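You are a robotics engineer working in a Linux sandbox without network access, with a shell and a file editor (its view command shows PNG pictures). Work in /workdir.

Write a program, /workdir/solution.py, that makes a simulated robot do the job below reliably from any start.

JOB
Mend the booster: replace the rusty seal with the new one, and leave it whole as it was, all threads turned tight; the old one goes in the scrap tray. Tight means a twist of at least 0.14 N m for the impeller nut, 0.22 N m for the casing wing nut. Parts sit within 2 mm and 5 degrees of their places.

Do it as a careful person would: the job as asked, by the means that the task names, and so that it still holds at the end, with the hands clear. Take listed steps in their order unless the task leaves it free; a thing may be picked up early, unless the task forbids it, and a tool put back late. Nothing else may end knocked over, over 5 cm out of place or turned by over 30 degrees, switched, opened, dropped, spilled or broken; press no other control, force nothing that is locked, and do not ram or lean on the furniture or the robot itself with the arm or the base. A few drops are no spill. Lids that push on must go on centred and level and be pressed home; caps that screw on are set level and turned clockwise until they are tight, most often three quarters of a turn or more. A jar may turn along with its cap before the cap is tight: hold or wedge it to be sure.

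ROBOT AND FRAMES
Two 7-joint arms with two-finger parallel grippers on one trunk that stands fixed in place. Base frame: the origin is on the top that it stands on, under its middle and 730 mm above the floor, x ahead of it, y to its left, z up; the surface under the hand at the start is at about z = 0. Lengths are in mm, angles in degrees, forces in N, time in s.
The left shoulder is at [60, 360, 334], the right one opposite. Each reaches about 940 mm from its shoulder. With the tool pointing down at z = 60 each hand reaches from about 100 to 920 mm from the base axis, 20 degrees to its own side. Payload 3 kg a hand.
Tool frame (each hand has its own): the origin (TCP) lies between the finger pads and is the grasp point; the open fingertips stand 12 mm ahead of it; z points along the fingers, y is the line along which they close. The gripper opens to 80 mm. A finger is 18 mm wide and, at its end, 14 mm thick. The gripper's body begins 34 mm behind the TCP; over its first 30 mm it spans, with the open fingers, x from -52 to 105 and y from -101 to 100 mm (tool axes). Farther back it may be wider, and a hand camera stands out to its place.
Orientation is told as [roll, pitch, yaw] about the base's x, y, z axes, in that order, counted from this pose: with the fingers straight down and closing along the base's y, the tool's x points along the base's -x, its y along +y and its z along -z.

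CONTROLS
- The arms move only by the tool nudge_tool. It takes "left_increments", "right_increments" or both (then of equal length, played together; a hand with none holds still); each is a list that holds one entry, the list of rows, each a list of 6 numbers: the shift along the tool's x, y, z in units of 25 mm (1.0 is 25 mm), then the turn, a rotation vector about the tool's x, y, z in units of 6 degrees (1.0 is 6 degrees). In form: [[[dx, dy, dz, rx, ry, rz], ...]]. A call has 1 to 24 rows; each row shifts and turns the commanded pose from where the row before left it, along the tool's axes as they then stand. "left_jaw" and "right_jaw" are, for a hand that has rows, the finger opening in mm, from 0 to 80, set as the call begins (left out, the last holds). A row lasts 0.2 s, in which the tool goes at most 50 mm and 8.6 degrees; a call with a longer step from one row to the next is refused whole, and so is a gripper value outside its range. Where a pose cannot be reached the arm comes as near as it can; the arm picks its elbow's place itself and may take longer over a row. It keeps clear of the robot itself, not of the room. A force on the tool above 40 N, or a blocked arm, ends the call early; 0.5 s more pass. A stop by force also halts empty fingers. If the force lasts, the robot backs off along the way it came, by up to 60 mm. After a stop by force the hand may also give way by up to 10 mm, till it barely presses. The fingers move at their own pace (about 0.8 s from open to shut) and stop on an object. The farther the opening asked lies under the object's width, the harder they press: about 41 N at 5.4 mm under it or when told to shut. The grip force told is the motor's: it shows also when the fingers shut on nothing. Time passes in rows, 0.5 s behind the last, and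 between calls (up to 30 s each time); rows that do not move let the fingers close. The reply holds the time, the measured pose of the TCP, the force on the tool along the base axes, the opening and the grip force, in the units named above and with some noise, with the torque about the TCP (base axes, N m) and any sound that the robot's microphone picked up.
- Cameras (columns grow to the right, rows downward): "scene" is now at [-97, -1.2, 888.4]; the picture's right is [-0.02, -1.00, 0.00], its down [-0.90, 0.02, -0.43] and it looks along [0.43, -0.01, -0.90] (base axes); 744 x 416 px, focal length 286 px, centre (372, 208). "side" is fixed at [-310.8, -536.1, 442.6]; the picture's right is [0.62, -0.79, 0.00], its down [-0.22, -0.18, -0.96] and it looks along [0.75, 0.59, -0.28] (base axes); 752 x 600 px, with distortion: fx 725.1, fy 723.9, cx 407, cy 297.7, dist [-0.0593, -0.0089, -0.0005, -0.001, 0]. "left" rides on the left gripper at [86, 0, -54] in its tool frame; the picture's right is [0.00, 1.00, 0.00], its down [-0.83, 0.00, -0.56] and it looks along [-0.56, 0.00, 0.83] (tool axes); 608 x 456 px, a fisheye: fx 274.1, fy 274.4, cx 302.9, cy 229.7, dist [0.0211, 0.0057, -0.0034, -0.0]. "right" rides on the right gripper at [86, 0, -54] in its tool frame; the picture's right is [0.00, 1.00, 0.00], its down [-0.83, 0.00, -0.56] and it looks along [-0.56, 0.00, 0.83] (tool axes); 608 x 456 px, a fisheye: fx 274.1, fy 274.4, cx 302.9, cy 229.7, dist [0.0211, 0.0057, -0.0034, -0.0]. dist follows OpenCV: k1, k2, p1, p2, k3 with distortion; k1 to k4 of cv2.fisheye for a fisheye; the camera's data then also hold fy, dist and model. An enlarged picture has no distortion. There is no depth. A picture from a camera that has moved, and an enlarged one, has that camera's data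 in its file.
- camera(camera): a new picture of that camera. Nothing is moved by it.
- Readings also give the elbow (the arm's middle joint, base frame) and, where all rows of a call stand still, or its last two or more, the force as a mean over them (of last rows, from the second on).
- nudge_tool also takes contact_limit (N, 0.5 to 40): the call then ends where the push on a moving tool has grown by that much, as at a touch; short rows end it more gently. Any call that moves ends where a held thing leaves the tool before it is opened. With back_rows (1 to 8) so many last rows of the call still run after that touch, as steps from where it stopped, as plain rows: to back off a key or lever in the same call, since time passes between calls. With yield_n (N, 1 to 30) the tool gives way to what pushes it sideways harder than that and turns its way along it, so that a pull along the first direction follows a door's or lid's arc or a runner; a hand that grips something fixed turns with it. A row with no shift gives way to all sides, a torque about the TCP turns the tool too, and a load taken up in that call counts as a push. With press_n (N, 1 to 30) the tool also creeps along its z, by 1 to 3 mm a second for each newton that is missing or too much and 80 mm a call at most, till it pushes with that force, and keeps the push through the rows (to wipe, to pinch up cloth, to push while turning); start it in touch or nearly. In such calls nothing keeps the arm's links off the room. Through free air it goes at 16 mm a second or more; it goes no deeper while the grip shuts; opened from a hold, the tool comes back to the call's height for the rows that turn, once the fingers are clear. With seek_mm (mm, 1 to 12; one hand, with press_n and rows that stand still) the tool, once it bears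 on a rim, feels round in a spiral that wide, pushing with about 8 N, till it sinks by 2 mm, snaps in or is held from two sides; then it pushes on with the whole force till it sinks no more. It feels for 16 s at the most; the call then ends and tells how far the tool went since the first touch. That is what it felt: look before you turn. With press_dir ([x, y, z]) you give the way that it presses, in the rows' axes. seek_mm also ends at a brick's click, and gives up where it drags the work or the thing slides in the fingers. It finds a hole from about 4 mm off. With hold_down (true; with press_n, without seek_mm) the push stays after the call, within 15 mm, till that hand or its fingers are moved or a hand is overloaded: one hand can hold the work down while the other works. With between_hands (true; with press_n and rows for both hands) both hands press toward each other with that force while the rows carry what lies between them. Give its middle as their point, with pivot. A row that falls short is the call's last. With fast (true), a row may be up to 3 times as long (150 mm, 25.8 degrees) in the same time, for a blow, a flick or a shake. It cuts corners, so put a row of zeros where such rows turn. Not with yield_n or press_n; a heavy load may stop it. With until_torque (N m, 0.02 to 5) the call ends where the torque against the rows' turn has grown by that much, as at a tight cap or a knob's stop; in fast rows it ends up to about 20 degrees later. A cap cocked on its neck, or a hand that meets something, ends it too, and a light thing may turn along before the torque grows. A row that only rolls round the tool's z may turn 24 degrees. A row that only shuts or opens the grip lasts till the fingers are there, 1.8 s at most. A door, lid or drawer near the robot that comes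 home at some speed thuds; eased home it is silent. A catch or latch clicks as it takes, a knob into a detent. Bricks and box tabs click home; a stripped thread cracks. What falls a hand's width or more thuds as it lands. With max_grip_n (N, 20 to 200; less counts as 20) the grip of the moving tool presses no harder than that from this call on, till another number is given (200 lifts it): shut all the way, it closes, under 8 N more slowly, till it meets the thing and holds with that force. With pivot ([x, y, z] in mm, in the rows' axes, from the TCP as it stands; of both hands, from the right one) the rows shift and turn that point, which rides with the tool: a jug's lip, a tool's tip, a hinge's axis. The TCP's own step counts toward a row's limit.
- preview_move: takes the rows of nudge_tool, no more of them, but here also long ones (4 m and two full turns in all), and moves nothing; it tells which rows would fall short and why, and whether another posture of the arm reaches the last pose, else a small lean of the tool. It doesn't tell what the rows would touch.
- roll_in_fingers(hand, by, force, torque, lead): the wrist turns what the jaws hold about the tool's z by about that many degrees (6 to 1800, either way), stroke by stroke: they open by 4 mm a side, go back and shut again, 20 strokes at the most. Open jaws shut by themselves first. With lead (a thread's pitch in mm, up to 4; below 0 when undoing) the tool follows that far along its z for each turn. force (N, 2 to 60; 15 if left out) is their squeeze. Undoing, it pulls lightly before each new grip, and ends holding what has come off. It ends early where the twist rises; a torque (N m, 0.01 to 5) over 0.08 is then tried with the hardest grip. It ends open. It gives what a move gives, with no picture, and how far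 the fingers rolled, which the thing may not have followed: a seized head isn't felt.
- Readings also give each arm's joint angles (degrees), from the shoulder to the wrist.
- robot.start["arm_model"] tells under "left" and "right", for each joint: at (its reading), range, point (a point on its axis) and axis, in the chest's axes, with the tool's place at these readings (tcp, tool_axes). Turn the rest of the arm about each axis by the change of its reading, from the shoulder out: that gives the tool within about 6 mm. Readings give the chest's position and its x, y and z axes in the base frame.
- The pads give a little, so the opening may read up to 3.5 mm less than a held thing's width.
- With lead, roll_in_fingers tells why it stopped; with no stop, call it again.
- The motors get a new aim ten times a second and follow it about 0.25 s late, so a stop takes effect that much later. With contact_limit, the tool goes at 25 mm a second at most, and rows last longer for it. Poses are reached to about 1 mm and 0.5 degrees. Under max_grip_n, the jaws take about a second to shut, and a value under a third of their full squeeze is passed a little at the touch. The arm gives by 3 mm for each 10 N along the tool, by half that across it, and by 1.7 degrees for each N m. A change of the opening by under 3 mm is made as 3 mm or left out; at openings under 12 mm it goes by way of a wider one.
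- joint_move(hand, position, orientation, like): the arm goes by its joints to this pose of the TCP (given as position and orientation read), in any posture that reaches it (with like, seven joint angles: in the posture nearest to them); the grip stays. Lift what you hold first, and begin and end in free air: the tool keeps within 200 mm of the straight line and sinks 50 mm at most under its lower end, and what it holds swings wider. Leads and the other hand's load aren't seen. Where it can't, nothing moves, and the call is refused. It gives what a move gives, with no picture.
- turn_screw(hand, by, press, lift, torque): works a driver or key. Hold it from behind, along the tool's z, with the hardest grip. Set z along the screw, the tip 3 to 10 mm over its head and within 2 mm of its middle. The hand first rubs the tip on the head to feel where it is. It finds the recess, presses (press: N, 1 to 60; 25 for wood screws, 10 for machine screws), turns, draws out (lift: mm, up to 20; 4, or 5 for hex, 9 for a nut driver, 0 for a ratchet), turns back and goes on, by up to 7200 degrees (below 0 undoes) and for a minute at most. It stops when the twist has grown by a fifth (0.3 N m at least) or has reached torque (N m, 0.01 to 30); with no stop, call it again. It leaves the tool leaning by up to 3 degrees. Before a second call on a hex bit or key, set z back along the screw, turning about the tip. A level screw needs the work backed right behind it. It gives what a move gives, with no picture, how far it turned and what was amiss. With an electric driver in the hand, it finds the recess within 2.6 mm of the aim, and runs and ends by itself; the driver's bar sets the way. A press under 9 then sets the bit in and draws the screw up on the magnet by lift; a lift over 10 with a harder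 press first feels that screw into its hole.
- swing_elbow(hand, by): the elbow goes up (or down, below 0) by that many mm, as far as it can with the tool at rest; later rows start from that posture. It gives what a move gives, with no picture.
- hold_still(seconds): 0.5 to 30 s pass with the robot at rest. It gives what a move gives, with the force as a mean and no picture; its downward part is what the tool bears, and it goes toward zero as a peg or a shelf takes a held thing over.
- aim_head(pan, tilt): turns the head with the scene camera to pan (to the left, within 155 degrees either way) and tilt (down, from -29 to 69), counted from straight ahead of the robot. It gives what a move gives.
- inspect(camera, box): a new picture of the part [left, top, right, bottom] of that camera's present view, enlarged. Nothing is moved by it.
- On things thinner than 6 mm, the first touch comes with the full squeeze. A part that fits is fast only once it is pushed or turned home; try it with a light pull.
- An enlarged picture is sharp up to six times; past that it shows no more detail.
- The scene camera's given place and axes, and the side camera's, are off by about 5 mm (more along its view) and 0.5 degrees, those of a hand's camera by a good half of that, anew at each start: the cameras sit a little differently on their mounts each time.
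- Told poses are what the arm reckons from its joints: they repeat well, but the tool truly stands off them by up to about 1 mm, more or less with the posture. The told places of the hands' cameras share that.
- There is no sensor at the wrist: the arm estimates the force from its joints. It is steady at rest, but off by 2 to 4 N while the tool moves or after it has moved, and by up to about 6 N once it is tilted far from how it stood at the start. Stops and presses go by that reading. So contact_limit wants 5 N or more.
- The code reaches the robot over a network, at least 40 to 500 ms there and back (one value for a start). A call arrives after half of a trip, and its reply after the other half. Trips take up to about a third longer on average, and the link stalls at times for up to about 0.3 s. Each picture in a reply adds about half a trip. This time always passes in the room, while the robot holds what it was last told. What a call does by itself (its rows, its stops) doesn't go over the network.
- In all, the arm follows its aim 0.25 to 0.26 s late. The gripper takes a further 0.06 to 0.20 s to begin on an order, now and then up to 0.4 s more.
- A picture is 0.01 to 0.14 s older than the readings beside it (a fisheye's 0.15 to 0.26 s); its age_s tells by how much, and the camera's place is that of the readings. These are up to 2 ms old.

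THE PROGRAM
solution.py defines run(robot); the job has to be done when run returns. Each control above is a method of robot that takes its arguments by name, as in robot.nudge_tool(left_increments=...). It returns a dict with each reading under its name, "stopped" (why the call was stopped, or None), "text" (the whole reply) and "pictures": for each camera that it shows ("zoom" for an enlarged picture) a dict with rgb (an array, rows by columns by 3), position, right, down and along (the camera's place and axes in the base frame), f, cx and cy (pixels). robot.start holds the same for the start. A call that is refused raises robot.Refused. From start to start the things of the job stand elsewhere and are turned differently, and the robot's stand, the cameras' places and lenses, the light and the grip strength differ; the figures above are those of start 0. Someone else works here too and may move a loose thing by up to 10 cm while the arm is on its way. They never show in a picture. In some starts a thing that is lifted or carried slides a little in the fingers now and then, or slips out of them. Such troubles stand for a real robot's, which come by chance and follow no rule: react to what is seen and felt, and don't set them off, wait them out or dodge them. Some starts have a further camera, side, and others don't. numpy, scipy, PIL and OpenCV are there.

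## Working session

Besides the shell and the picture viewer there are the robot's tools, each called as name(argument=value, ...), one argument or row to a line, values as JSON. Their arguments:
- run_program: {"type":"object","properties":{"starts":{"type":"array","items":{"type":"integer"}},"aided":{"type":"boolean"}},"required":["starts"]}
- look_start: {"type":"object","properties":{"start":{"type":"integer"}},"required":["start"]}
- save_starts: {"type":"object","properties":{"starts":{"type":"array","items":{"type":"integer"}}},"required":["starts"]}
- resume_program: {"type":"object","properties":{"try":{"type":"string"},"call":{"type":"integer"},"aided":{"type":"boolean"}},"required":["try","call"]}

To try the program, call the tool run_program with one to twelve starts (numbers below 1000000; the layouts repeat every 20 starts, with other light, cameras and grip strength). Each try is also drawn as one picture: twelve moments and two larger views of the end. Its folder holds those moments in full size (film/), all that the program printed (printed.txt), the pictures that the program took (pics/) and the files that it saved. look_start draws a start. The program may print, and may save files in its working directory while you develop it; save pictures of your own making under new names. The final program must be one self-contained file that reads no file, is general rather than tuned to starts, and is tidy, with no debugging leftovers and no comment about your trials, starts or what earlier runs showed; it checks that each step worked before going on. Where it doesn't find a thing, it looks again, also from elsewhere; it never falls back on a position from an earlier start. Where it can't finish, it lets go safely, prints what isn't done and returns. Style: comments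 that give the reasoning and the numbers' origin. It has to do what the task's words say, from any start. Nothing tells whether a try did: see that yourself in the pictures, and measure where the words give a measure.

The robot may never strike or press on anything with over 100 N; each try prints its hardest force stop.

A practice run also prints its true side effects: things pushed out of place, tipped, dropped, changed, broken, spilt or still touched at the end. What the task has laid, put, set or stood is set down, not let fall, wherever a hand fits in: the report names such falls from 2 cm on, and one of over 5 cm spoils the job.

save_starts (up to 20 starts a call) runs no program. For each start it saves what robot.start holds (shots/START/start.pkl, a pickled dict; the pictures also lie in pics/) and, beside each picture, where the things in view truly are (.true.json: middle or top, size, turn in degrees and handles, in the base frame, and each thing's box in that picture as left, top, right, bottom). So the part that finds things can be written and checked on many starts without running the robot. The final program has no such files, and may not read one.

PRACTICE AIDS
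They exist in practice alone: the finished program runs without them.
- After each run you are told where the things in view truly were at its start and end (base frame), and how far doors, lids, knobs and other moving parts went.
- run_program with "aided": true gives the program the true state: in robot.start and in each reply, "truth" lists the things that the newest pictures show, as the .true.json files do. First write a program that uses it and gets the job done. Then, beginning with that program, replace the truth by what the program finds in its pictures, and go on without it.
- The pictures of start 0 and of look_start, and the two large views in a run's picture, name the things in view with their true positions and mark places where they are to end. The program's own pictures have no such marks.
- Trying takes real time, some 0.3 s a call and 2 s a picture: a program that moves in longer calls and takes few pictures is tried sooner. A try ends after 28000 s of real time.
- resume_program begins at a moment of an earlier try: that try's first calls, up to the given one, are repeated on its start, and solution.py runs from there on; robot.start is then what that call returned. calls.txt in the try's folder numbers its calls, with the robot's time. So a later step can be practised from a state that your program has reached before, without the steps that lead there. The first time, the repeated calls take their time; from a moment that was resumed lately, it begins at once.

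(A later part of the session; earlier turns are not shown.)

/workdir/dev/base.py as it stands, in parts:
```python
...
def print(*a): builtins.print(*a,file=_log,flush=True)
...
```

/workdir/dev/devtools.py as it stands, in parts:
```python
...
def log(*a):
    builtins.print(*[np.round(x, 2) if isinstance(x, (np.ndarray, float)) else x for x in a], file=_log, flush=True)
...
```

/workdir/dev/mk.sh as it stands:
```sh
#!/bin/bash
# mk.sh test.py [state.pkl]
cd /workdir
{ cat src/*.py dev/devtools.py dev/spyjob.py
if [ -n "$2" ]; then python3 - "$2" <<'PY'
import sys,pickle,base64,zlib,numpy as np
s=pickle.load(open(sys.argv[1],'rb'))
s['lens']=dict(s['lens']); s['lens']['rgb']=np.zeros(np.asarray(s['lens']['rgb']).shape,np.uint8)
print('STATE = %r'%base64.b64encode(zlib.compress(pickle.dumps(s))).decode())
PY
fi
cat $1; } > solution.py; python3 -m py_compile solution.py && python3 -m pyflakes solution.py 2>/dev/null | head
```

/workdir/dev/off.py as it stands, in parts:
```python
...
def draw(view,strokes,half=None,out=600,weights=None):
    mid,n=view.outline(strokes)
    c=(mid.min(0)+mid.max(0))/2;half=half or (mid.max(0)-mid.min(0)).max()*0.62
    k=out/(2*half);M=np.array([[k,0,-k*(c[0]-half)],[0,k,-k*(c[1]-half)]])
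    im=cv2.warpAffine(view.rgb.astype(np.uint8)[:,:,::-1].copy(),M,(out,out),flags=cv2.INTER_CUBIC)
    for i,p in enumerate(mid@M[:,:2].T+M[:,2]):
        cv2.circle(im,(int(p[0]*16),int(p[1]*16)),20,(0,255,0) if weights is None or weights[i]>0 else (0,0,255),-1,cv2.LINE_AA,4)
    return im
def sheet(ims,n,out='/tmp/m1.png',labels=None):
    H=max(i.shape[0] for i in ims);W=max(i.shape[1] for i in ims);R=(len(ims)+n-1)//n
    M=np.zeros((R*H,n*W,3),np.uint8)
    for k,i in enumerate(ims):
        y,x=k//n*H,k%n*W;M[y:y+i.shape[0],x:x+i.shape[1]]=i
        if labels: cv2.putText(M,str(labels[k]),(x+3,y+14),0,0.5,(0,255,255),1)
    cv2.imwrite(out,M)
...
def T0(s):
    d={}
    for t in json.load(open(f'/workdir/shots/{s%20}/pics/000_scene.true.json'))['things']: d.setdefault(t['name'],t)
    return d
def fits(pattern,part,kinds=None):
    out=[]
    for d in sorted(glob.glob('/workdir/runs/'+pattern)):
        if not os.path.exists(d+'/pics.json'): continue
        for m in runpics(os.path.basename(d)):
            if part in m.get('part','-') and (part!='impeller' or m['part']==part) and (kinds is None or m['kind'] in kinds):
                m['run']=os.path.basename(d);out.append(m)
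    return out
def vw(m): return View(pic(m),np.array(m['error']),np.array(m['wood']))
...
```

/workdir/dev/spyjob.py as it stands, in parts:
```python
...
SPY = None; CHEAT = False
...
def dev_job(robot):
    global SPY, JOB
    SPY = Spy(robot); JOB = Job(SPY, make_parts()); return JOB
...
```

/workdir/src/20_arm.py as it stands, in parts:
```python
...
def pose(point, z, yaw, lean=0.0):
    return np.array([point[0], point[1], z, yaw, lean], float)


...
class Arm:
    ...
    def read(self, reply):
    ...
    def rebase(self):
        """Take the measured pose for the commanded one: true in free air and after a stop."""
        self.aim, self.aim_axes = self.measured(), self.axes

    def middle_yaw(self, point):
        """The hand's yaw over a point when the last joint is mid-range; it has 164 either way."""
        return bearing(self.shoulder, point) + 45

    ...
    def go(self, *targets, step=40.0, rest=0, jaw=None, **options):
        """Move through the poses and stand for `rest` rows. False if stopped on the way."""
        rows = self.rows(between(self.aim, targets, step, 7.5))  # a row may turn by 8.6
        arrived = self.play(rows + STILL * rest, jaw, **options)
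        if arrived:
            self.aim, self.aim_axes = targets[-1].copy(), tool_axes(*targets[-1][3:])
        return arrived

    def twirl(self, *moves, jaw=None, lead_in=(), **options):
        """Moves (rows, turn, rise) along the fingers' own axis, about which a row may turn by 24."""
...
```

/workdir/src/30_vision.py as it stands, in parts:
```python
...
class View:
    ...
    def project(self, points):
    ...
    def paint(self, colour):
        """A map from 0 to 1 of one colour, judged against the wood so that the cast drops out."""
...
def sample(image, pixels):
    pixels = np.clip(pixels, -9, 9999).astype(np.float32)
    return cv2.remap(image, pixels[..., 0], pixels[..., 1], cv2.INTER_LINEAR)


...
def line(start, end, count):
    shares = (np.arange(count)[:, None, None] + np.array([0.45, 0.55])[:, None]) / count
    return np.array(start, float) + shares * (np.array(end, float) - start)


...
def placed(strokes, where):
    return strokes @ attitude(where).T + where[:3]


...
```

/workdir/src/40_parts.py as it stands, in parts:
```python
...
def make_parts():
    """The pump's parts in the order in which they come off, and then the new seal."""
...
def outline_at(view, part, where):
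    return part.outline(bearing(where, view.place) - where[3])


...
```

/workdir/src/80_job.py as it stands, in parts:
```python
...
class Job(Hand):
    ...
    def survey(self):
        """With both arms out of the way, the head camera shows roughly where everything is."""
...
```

```bash
cd /workdir
tail -5 runs/016_start13/printed.txt | cut -c1-600; tail -22 runs/016_start13/log.txt | sed -E 's/F \[[^]]*\] Mz [-0-9.]* //' | cut -c1-190; grep -h -c "joint r" runs/016_start*/log.txt; grep -h -B1 "joint r" runs/016_start[049]/log.txt | sed -E 's/hand=right position.*like=\[[^]]*\]//; s/F \[[^]]*\] Mz [-0-9.]* //' | cut -c1-170 | head -24; grep BARE runs/016_start9/log.txt
```

```text
           ~~~~~~~~~~~~^^
Refused: it found no way there; nothing moved
  #49 t99 nudge r 15 jaw=28.0 [255.6, 47.0, 144.1] [-0.2, -0.1, 19.3] op 27.8 q [-3, 9, 65, 146, -17, 31, 57] el [148, -289, 641]  
  #50 t102 nudge r 12 jaw=0.0 [255.3, 47.4, 145.2] [0.1, 0.1, -160.5] op 14.7 q [-22, 41, 83, 142, -58, 50, -95] el [289, -366, 567]  
  #51 t106 nudge r 15 jaw=28.0 [255.0, 47.5, 144.4] [-0.1, 0.1, 19.4] op 27.5 q [-8, 11, 70, 146, -21, 32, 60] el [160, -296, 638]  
  #52 t107 swing r 0 hand=right by=200 [255.0, 47.4, 144.5] [0.0, 0.2, 19.4] op 27.5 q [14, 6, 50, 147, -8, 30, 51] el [127, -279, 643]  right hand out of reach, approached as far as the arm
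  #53 t110 nudge r 12 jaw=0.0 [255.2, 47.2, 145.3] [0.2, 0.0, -160.4] op 14.7 q [-10, 13, 72, 146, -23, 33, -118] el [168, -300, 636]  
  #54 t112 nudge r 3  [255.2, 47.2, 145.6] [0.2, 0.0, -160.6] op 14.7 q [-11, 13, 72, 146, -23, 32, -118] el [167, -300, 637]  
  #55 t116 nudge r 15 jaw=28.0 [255.2, 47.1, 145.7] [0.0, -0.2, 19.4] op 27.5 q [-4, 9, 67, 146, -17, 31, 57] el [147, -291, 641]  
  #56 t119 nudge r 12 jaw=0.0 [255.4, 47.5, 146.5] [-0.2, 0.1, -160.4] op 14.7 q [-23, 43, 84, 142, -60, 52, -94] el [297, -372, 558]  
  #57 t120 nudge r 3  [255.4, 47.5, 146.5] [-0.2, 0.1, -160.4] op 14.7 q [-23, 43, 84, 142, -60, 52, -94] el [297, -373, 559]  
  #58 t124 nudge r 15 jaw=28.0 [255.1, 46.6, 145.5] [0.2, 0.0, 19.5] op 27.5 q [-6, 10, 68, 146, -17, 31, 57] el [150, -292, 641]  
  #59 t125 swing r 0 hand=right by=200 [255.0, 46.5, 145.4] [0.3, 0.0, 19.5] op 27.5 q [-6, 10, 68, 147, -17, 31, 57] el [150, -292, 641]  right hand out of reach, approached as far as the a
  #60 t128 nudge r 12 jaw=0.0 [255.5, 47.7, 146.8] [0.0, 0.3, -160.3] op 14.7 q [-23, 43, 84, 142, -60, 52, -94] el [296, -372, 559]  
  #61 t130 nudge r 3  [255.5, 47.7, 146.8] [0.0, 0.3, -160.3] op 14.7 q [-23, 43, 84, 142, -60, 52, -94] el [296, -372, 559]  
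  #62 t134 nudge r 15 jaw=28.0 [255.0, 47.3, 145.8] [0.0, 0.2, 19.6] op 27.5 q [-5, 9, 67, 146, -16, 31, 57] el [149, -291, 641]  
  #63 t135 swing r 0 hand=right by=200 [255.1, 47.2, 146.0] [0.0, 0.2, 19.6] op 27.5 q [-5, 9, 67, 146, -16, 31, 57] el [149, -292, 641]  right hand out of reach, approached as far as the ar
  #64 t138 nudge r 12 jaw=0.0 [255.4, 47.6, 147.3] [0.2, 0.0, -160.4] op 14.7 q [-23, 42, 84, 142, -59, 51, -95] el [293, -370, 562]  
  #65 t139 nudge r 3  [255.4, 47.6, 147.3] [0.2, 0.0, -160.5] op 14.7 q [-23, 42, 84, 142, -59, 51, -95] el [293, -370, 562]  
  #66 t143 nudge r 15 jaw=28.0 [254.8, 47.8, 146.6] [0.1, 0.0, 19.5] op 27.5 q [-3, 8, 66, 146, -15, 31, 56] el [144, -290, 642]  
  #67 t147 nudge r 12 jaw=0.0 [255.7, 47.3, 147.0] [0.0, 0.0, -160.5] op 14.7 q [-23, 40, 84, 142, -58, 50, -95] el [287, -367, 569]  
  #68 t148 nudge r 3  [255.5, 47.4, 151.0] [0.0, 0.0, -160.8] op 14.7 q [-24, 40, 84, 142, -57, 50, -96] el [286, -369, 570]  
  #69 t149 nudge r 2  [255.1, 46.7, 215.9] [0.0, 0.0, -160.8] op 14.7 q [-33, 41, 98, 141, -50, 58, -99] el [271, -400, 580]  
  #70 t150 swing r 0 hand=right by=200 [254.9, 47.2, 215.8] [0.1, -0.1, -160.8] op 14.7 q [-59, 11, 123, 144, -14, 43, -125] el [128, -338, 653]  right hand out of reach, approached as far a
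3
0
2
2
1
  #68 t174 swing r 0 hand=right by=200 [306.0, 98.1, 215.8] [0.1, 0.2, -162.9] op 15.0 q [-8, 13, 71, 131, -18, 46, -122] el [170, -298, 635]  right hand out of reach, ap
  #69 t177 joint r 0  [305.0, 98.2, 215.1] [0.1, 0.2, -162.9] op 15.0 q [58, 4, 4, 132, -1, 44, -135] el [112, -267, 643]  
--
  #129 t331 swing r 0 hand=right by=200 [305.8, -17.8, 215.8] [0.3, 0.0, -170.6] op 15.0 q [9, -16, 46, 150, 16, 42, -147] el [21, -306, 654]  right hand out of reach, ap
  #130 t334 joint r 0  [304.8, -17.7, 215.0] [-0.1, 0.2, -170.6] op 15.0 q [52, -11, 2, 151, 0, 40, -135] el [70, -343, 660]  
--
  #202 t515 nudge r 2  [304.8, 40.3, 215.4] [-0.1, 0.1, -166.5] op 18.4 q [10, -5, 48, 142, 6, 42, -139] el [76, -294, 654]  
  #203 t518 joint r 0  [305.6, 40.1, 215.4] [0.1, 0.1, -166.6] op 18.4 q [54, -3, 5, 142, 0, 42, -135] el [92, -304, 654]  
--
  #69 t158 swing r 0 hand=right by=200 [304.9, 97.4, 215.9] [0.0, 0.2, -163.0] op 14.4 q [12, 6, 50, 132, -7, 44, -130] el [133, -280, 642]  right hand out of reach, appr
  #70 t160 joint r 0  [304.6, 97.5, 214.6] [-0.2, 0.0, -163.1] op 14.4 q [57, 4, 5, 132, 0, 43, -135] el [112, -267, 643]  
--
  #131 t306 swing r 0 hand=right by=200 [303.9, -18.5, 215.6] [-0.2, 0.2, -170.8] op 14.8 q [10, -16, 46, 150, 17, 42, -147] el [18, -307, 654]  right hand out of reach, 
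  #132 t308 joint r 0  [304.4, -18.7, 215.3] [-0.2, 0.0, -170.7] op 14.8 q [52, -11, 2, 151, 1, 40, -136] el [69, -343, 660]  
--
  #70 t177 swing r 0 hand=right by=200 [255.5, 97.8, 215.8] [0.1, 0.1, -158.0] op 14.8 q [-7, 4, 74, 136, -6, 43, -131] el [113, -287, 648]  right hand out of reach, appr
  #71 t180 joint r 0  [255.0, 98.1, 215.1] [0.0, 0.1, -157.9] op 14.8 q [54, 1, 12, 136, 0, 43, -135] el [96, -279, 648]  
BARE [ 375. -225.    0.] True
BARE [ 375. -135.    0.] True
BARE [ 405. -345.    0.] True
BARE [ 570. -345.    0.] True
BARE [360. 180.   0.] True
BARE [ 540. -420.    0.] True
```

```bash
cd /workdir && grep "twirl\|t1[12][0-9][0-9] nudge r 1[25] " runs/022_start0/log.txt | sed -E 's/F \[[^]]*\] Mz [-0-9.]* //' | cut -c1-150 | head -6
cat > dev/t12.py <<'EOF'
def run(robot):
    job = dev_job(robot); A = job.arm
    job.survey(); P = np.array([255., 47])
    A.go(pose(P, 400, 45), pose(P, 215, 90)); q0 = list(A.joints); mid = A.middle_yaw(P)
    def reset():
        A.go(pose(P, 260, 90))
        try: A.read(SPY.joint_move(hand='right', position=[*map(float, P), 260.], orientation=[0., 0., 90.], like=q0)); A.rebase()
        except robot.Refused as e: log('REFUSED', e)
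    for name, rows, centre, half in (('fast', 8, mid, 90), ('slow', 16, mid, 90), ('slower', 24, mid, 90), ('fast-40', 8, mid - 40, 90), ('fast+30', 8, mid + 30, 90), ('short', 6, mid, 60)):
        log(name); A.go(pose(P, 190, centre - half))
        for k in range(3):
            A.twirl((rows, 2 * half, 0)); A.twirl((rows, -2 * half, 0))
        reset()
EOF
dev/mk.sh dev/t12.py
```

```text
  #1 t1170 nudge r 15 jaw=28.0 [304.8, -18.3, 143.6] [0.1, 0.1, 167.8] op 27.7 q [24, -1, 31, 152, 0, 28, -114] el [105, -294, 651]  
  #2 t1174 nudge r 12 jaw=0.0 [305.3, -17.9, 143.5] [0.1, -0.1, -12.0] op 15.0 q [23, -1, 32, 152, 0, 28, 66] el [105, -294, 651]  
  #3 t1178 nudge r 15 jaw=28.0 [305.3, -17.4, 143.7] [0.2, 0.1, 168.0] op 27.9 q [33, 0, 21, 152, 0, 28, -114] el [106, -294, 651]  
  #4 t1181 nudge r 12 jaw=0.0 [305.3, -17.6, 143.3] [0.0, 0.0, -12.4] op 14.6 q [31, 0, 23, 152, 0, 28, 66] el [106, -294, 651]  
  #5 t1186 nudge r 15 jaw=28.0 [305.5, -18.2, 142.0] [0.0, 0.1, 168.0] op 27.7 q [40, 0, 15, 152, 0, 28, -114] el [107, -294, 650]  
  #6 t1190 nudge r 12 jaw=0.0 [305.1, -17.3, 141.9] [0.1, 0.1, -12.5] op 15.0 q [37, 0, 17, 152, 0, 28, 66] el [107, -294, 650]  
```

run_program(
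  starts=[13],
  aided=true,
)

```text
start 13: the program ran to its end; ended at 149 s after 59 calls; force stops 0; side effects: none; picture: runs/024_start13/film.png
truly, at the start (base frame, mm): new seal middle [240.0, 118.0, 8.0], turned -117.0 degrees; blue booster casing middle [243.0, -10.0, 116.0], turned -90.0 degrees; impeller nut middle [255.0, -10.0, 125.0], turned -90.0 degrees; casing wing nut middle [255.0, 48.0, 137.0], turned -90.0 degrees; casing wing nut middle [255.0, -68.0, 137.0], turned -90.0 degrees; scrap tray top [279.0, -159.0, 4.0], turned 53.0 degrees; booster pump leaflet middle [528.0, -110.0, 133.0], turned -91.0 degrees
truly, at the end (base frame, mm): new seal middle [240.0, 118.0, 8.0], turned -117.0 degrees; closed pump impeller middle [255.0, -10.0, 113.0], turned -90.0 degrees; blue booster casing middle [243.0, -10.0, 116.0], turned -90.0 degrees; impeller nut middle [255.0, -10.0, 125.0], turned -90.0 degrees; casing wing nut middle [255.0, 48.0, 137.0], turned -90.0 degrees; casing wing nut middle [255.0, -68.0, 137.0], turned -90.0 degrees; scrap tray top [279.0, -159.0, 4.0], turned 53.0 degrees; scrap tray middle [279.0, -159.0, 13.0], turned 53.0 degrees; booster pump leaflet middle [528.0, -110.0, 133.0], turned -91.0 degrees
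```

```bash
cd /workdir && sed -E 's/^  #[0-9]+ (t[0-9]+) (.....).* \[[-0-9.]*, [-0-9.]*, ([-0-9.]*)\] F .* q /\1 \2 \3 /' runs/024_start13/log.txt | cut -c1-110 | tail -58
```

```text
t15 nudge -160.3 [36, -3, 29, 146, 3, 37, -137] el [81, -296, 654]  
t17 nudge 18.9 [29, -4, 36, 146, 3, 37, 43] el [77, -295, 654]  
t20 nudge -160.3 [36, -3, 28, 146, 2, 37, -137] el [81, -296, 654]  
t22 nudge 19.1 [29, -4, 35, 146, 3, 37, 43] el [78, -295, 654]  
t24 nudge -160.5 [37, -3, 28, 146, 3, 37, -137] el [81, -296, 654]  
t26 nudge 19.1 [30, -4, 35, 146, 4, 37, 42] el [77, -296, 654]  
t28 nudge 90.0 [37, -12, 28, 142, 7, 49, -31] el [41, -327, 658]  
t29 joint 89.7 [37, -12, 28, 142, 7, 49, -31] el [40, -327, 658]  
slow
t32 nudge 19.6 [30, -4, 35, 146, 4, 37, 42] el [79, -295, 654]  
t36 nudge -159.9 [37, -3, 28, 146, 3, 37, -138] el [81, -296, 654]  
t39 nudge 19.2 [30, -4, 35, 146, 3, 37, 43] el [78, -295, 654]  
t43 nudge -160.3 [37, -3, 27, 146, 3, 37, -137] el [81, -296, 654]  
t47 nudge 19.5 [30, -4, 35, 146, 4, 37, 42] el [78, -295, 654]  
t51 nudge -160.1 [37, -3, 27, 146, 3, 37, -138] el [82, -296, 654]  
t54 nudge 19.4 [30, -4, 34, 146, 3, 37, 43] el [78, -295, 654]  
t57 nudge 90.6 [37, -12, 27, 142, 8, 49, -32] el [41, -328, 658]  
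t58 joint 90.0 [37, -12, 27, 142, 8, 49, -31] el [41, -327, 658]  
slower
t60 nudge 19.3 [30, -4, 35, 146, 3, 37, 43] el [78, -295, 654]  
t66 nudge -160.5 [37, -3, 27, 146, 2, 37, -137] el [81, -296, 654]  
t71 nudge 19.3 [30, -4, 35, 146, 3, 37, 43] el [78, -295, 654]  
t76 nudge -160.6 [37, -3, 27, 146, 2, 37, -137] el [81, -296, 654]  
t82 nudge 19.2 [30, -4, 35, 146, 3, 37, 43] el [78, -295, 654]  
t87 nudge -160.4 [38, -3, 27, 146, 2, 37, -137] el [81, -296, 654]  
t92 nudge 19.1 [30, -4, 34, 146, 3, 37, 43] el [78, -295, 654]  
t95 nudge 90.1 [37, -12, 27, 142, 7, 49, -31] el [42, -327, 658]  
t96 joint 90.0 [37, -12, 27, 142, 7, 49, -31] el [42, -327, 658]  
fast-40
t99 nudge -20.6 [26, -4, 38, 146, 4, 38, 82] el [77, -295, 654]  
t102 nudge 159.8 [35, -4, 30, 146, 3, 37, -98] el [80, -296, 654]  
t104 nudge -20.7 [27, -4, 38, 146, 4, 37, 82] el [75, -295, 654]  
t106 nudge 159.6 [35, -4, 29, 146, 3, 38, -98] el [80, -297, 654]  
t108 nudge -21.0 [27, -4, 37, 146, 4, 37, 83] el [76, -295, 654]  
t110 nudge 159.7 [35, -3, 29, 146, 3, 37, -98] el [80, -296, 654]  
t112 nudge -20.9 [28, -4, 37, 146, 4, 37, 83] el [76, -296, 654]  
t116 nudge 90.0 [38, -12, 26, 142, 7, 49, -31] el [42, -328, 659]  
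t116 joint 89.8 [38, -12, 26, 142, 7, 49, -30] el [43, -328, 659]  
fast+30
t118 nudge 49.6 [34, -3, 31, 146, 3, 37, 13] el [80, -296, 654]  
t120 nudge -130.1 [41, -3, 24, 146, 2, 37, -167] el [81, -297, 654]  
t122 nudge 48.9 [34, -4, 31, 146, 4, 37, 13] el [79, -296, 654]  
t125 nudge -130.0 [40, -3, 24, 146, 3, 37, -168] el [82, -297, 654]  
t127 nudge 49.4 [33, -3, 31, 146, 3, 37, 13] el [80, -296, 654]  
t129 nudge -130.1 [40, -3, 24, 146, 3, 37, -168] el [82, -297, 654]  
t131 nudge 49.3 [33, -4, 32, 146, 3, 36, 13] el [79, -296, 654]  
t133 nudge 90.3 [37, -12, 27, 142, 8, 49, -32] el [41, -328, 658]  
t134 joint 90.1 [37, -12, 27, 142, 8, 49, -32] el [41, -327, 658]  
short
t135 nudge 49.2 [32, -3, 32, 146, 2, 38, 14] el [80, -295, 654]  
t137 nudge 169.7 [37, -3, 27, 146, 2, 37, -107] el [81, -297, 654]  
t139 nudge 49.0 [32, -4, 32, 146, 2, 37, 14] el [79, -296, 654]  
t141 nudge 169.5 [37, -3, 27, 146, 2, 37, -107] el [81, -296, 654]  
t142 nudge 49.0 [32, -4, 32, 146, 2, 37, 14] el [79, -296, 654]  
t144 nudge 169.8 [37, -3, 27, 146, 2, 37, -107] el [81, -297, 654]  
t146 nudge 48.8 [32, -4, 32, 146, 3, 37, 14] el [79, -296, 654]  
t148 nudge 90.0 [37, -12, 27, 142, 7, 49, -31] el [40, -328, 658]  
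t149 joint 89.9 [37, -12, 27, 142, 7, 49, -31] el [42, -326, 658]  
```

```bash
cd /workdir
cat > /tmp/a.py <<'EOF'
exec(open('/workdir/dev/off.py').read())
parts={p.name:p for p in make_parts()}
ims=[]
for m in fits('020*','casing'):
    v=vw(m);w=np.array(m['where'])
    s=np.concatenate([outline_at(v,parts['casing'],w)]+[line((sg*46,y,29),(sg*60,y,29),4) for sg in(-1,1) for y in(-6,0,6)])
    ims.append(draw(v,placed(s,w),out=420))
    print(m['kind'],[float(sample(v.paint('wood'),v.project(placed(np.concatenate([line((sg*46,y,29),(sg*60,y,29),4) for y in(-6,0,6)]),w).mean(1))[None]).mean()) for sg in(-1,1)])
sheet(ims,4)
for s in range(20):
    t=T0(s);c=np.array(t['casing wing nut']['centre']);p=np.array(t['blue booster casing']['centre'][:2])+[11,0]
    print(s,p,np.array(t['new seal']['centre'][:2])-p,np.array(t['scrap tray']['centre'][:2] if 'centre' in t['scrap tray'] else t['scrap tray']['top'][:2])-p,end=' | ')
EOF
python3 /tmp/a.py
```

```text
fit15 [0.11539381624237571, 0.9965976845576532]
fit4 [0.188180199606965, 0.00030954640241739894]
held [0.07381444452330473, 0.0]
fit2 [0.1060405974015428, 0.0]
0 [305.  40.] [ 24. 106.] [ -24. -145.] | 1 [304. -10.] [  76. -123.] [ -19. -200.] | 2 [304.  40.] [-135.  166.] [ -19. -200.] | 3 [254. -10.] [ 25. 181.] [ -19. -200.] | 4 [304.  40.] [-161.  225.] [ -19. -200.] | 5 [254.  90.] [-71. 110.] [  49. -145.] | 6 [304. -60.] [-28. 135.] [-116.  -20.] | 7 [205.  90.] [-89. 122.] [   3. -145.] | 8 [304.  40.] [-158.  -50.] [  23. -143.] | 9 [255.  40.] [ -2. 130.] [  -2. -142.] | 10 [254. -10.] [-129.  129.] [   4. -150.] | 11 [304.  40.] [-166.  -44.] [ -48. -125.] | 12 [255.  90.] [-150.   38.] [ -17. -141.] | 13 [254. -10.] [-14. 128.] [  25. -149.] | 14 [304.  90.] [124.  85.] [  20. -156.] | 15 [304.  40.] [-222.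   22.] [ -33. -139.] | 16 [305. 140.] [  8. 142.] [ -32. -138.] | 17 [304. -10.] [ 119. -100.] [  12. -149.] | 18 [254. -10.] [-151.   65.] [ -19. -200.] | 19 [305.  40.] [101. 112.] [  34. -148.] | 
```

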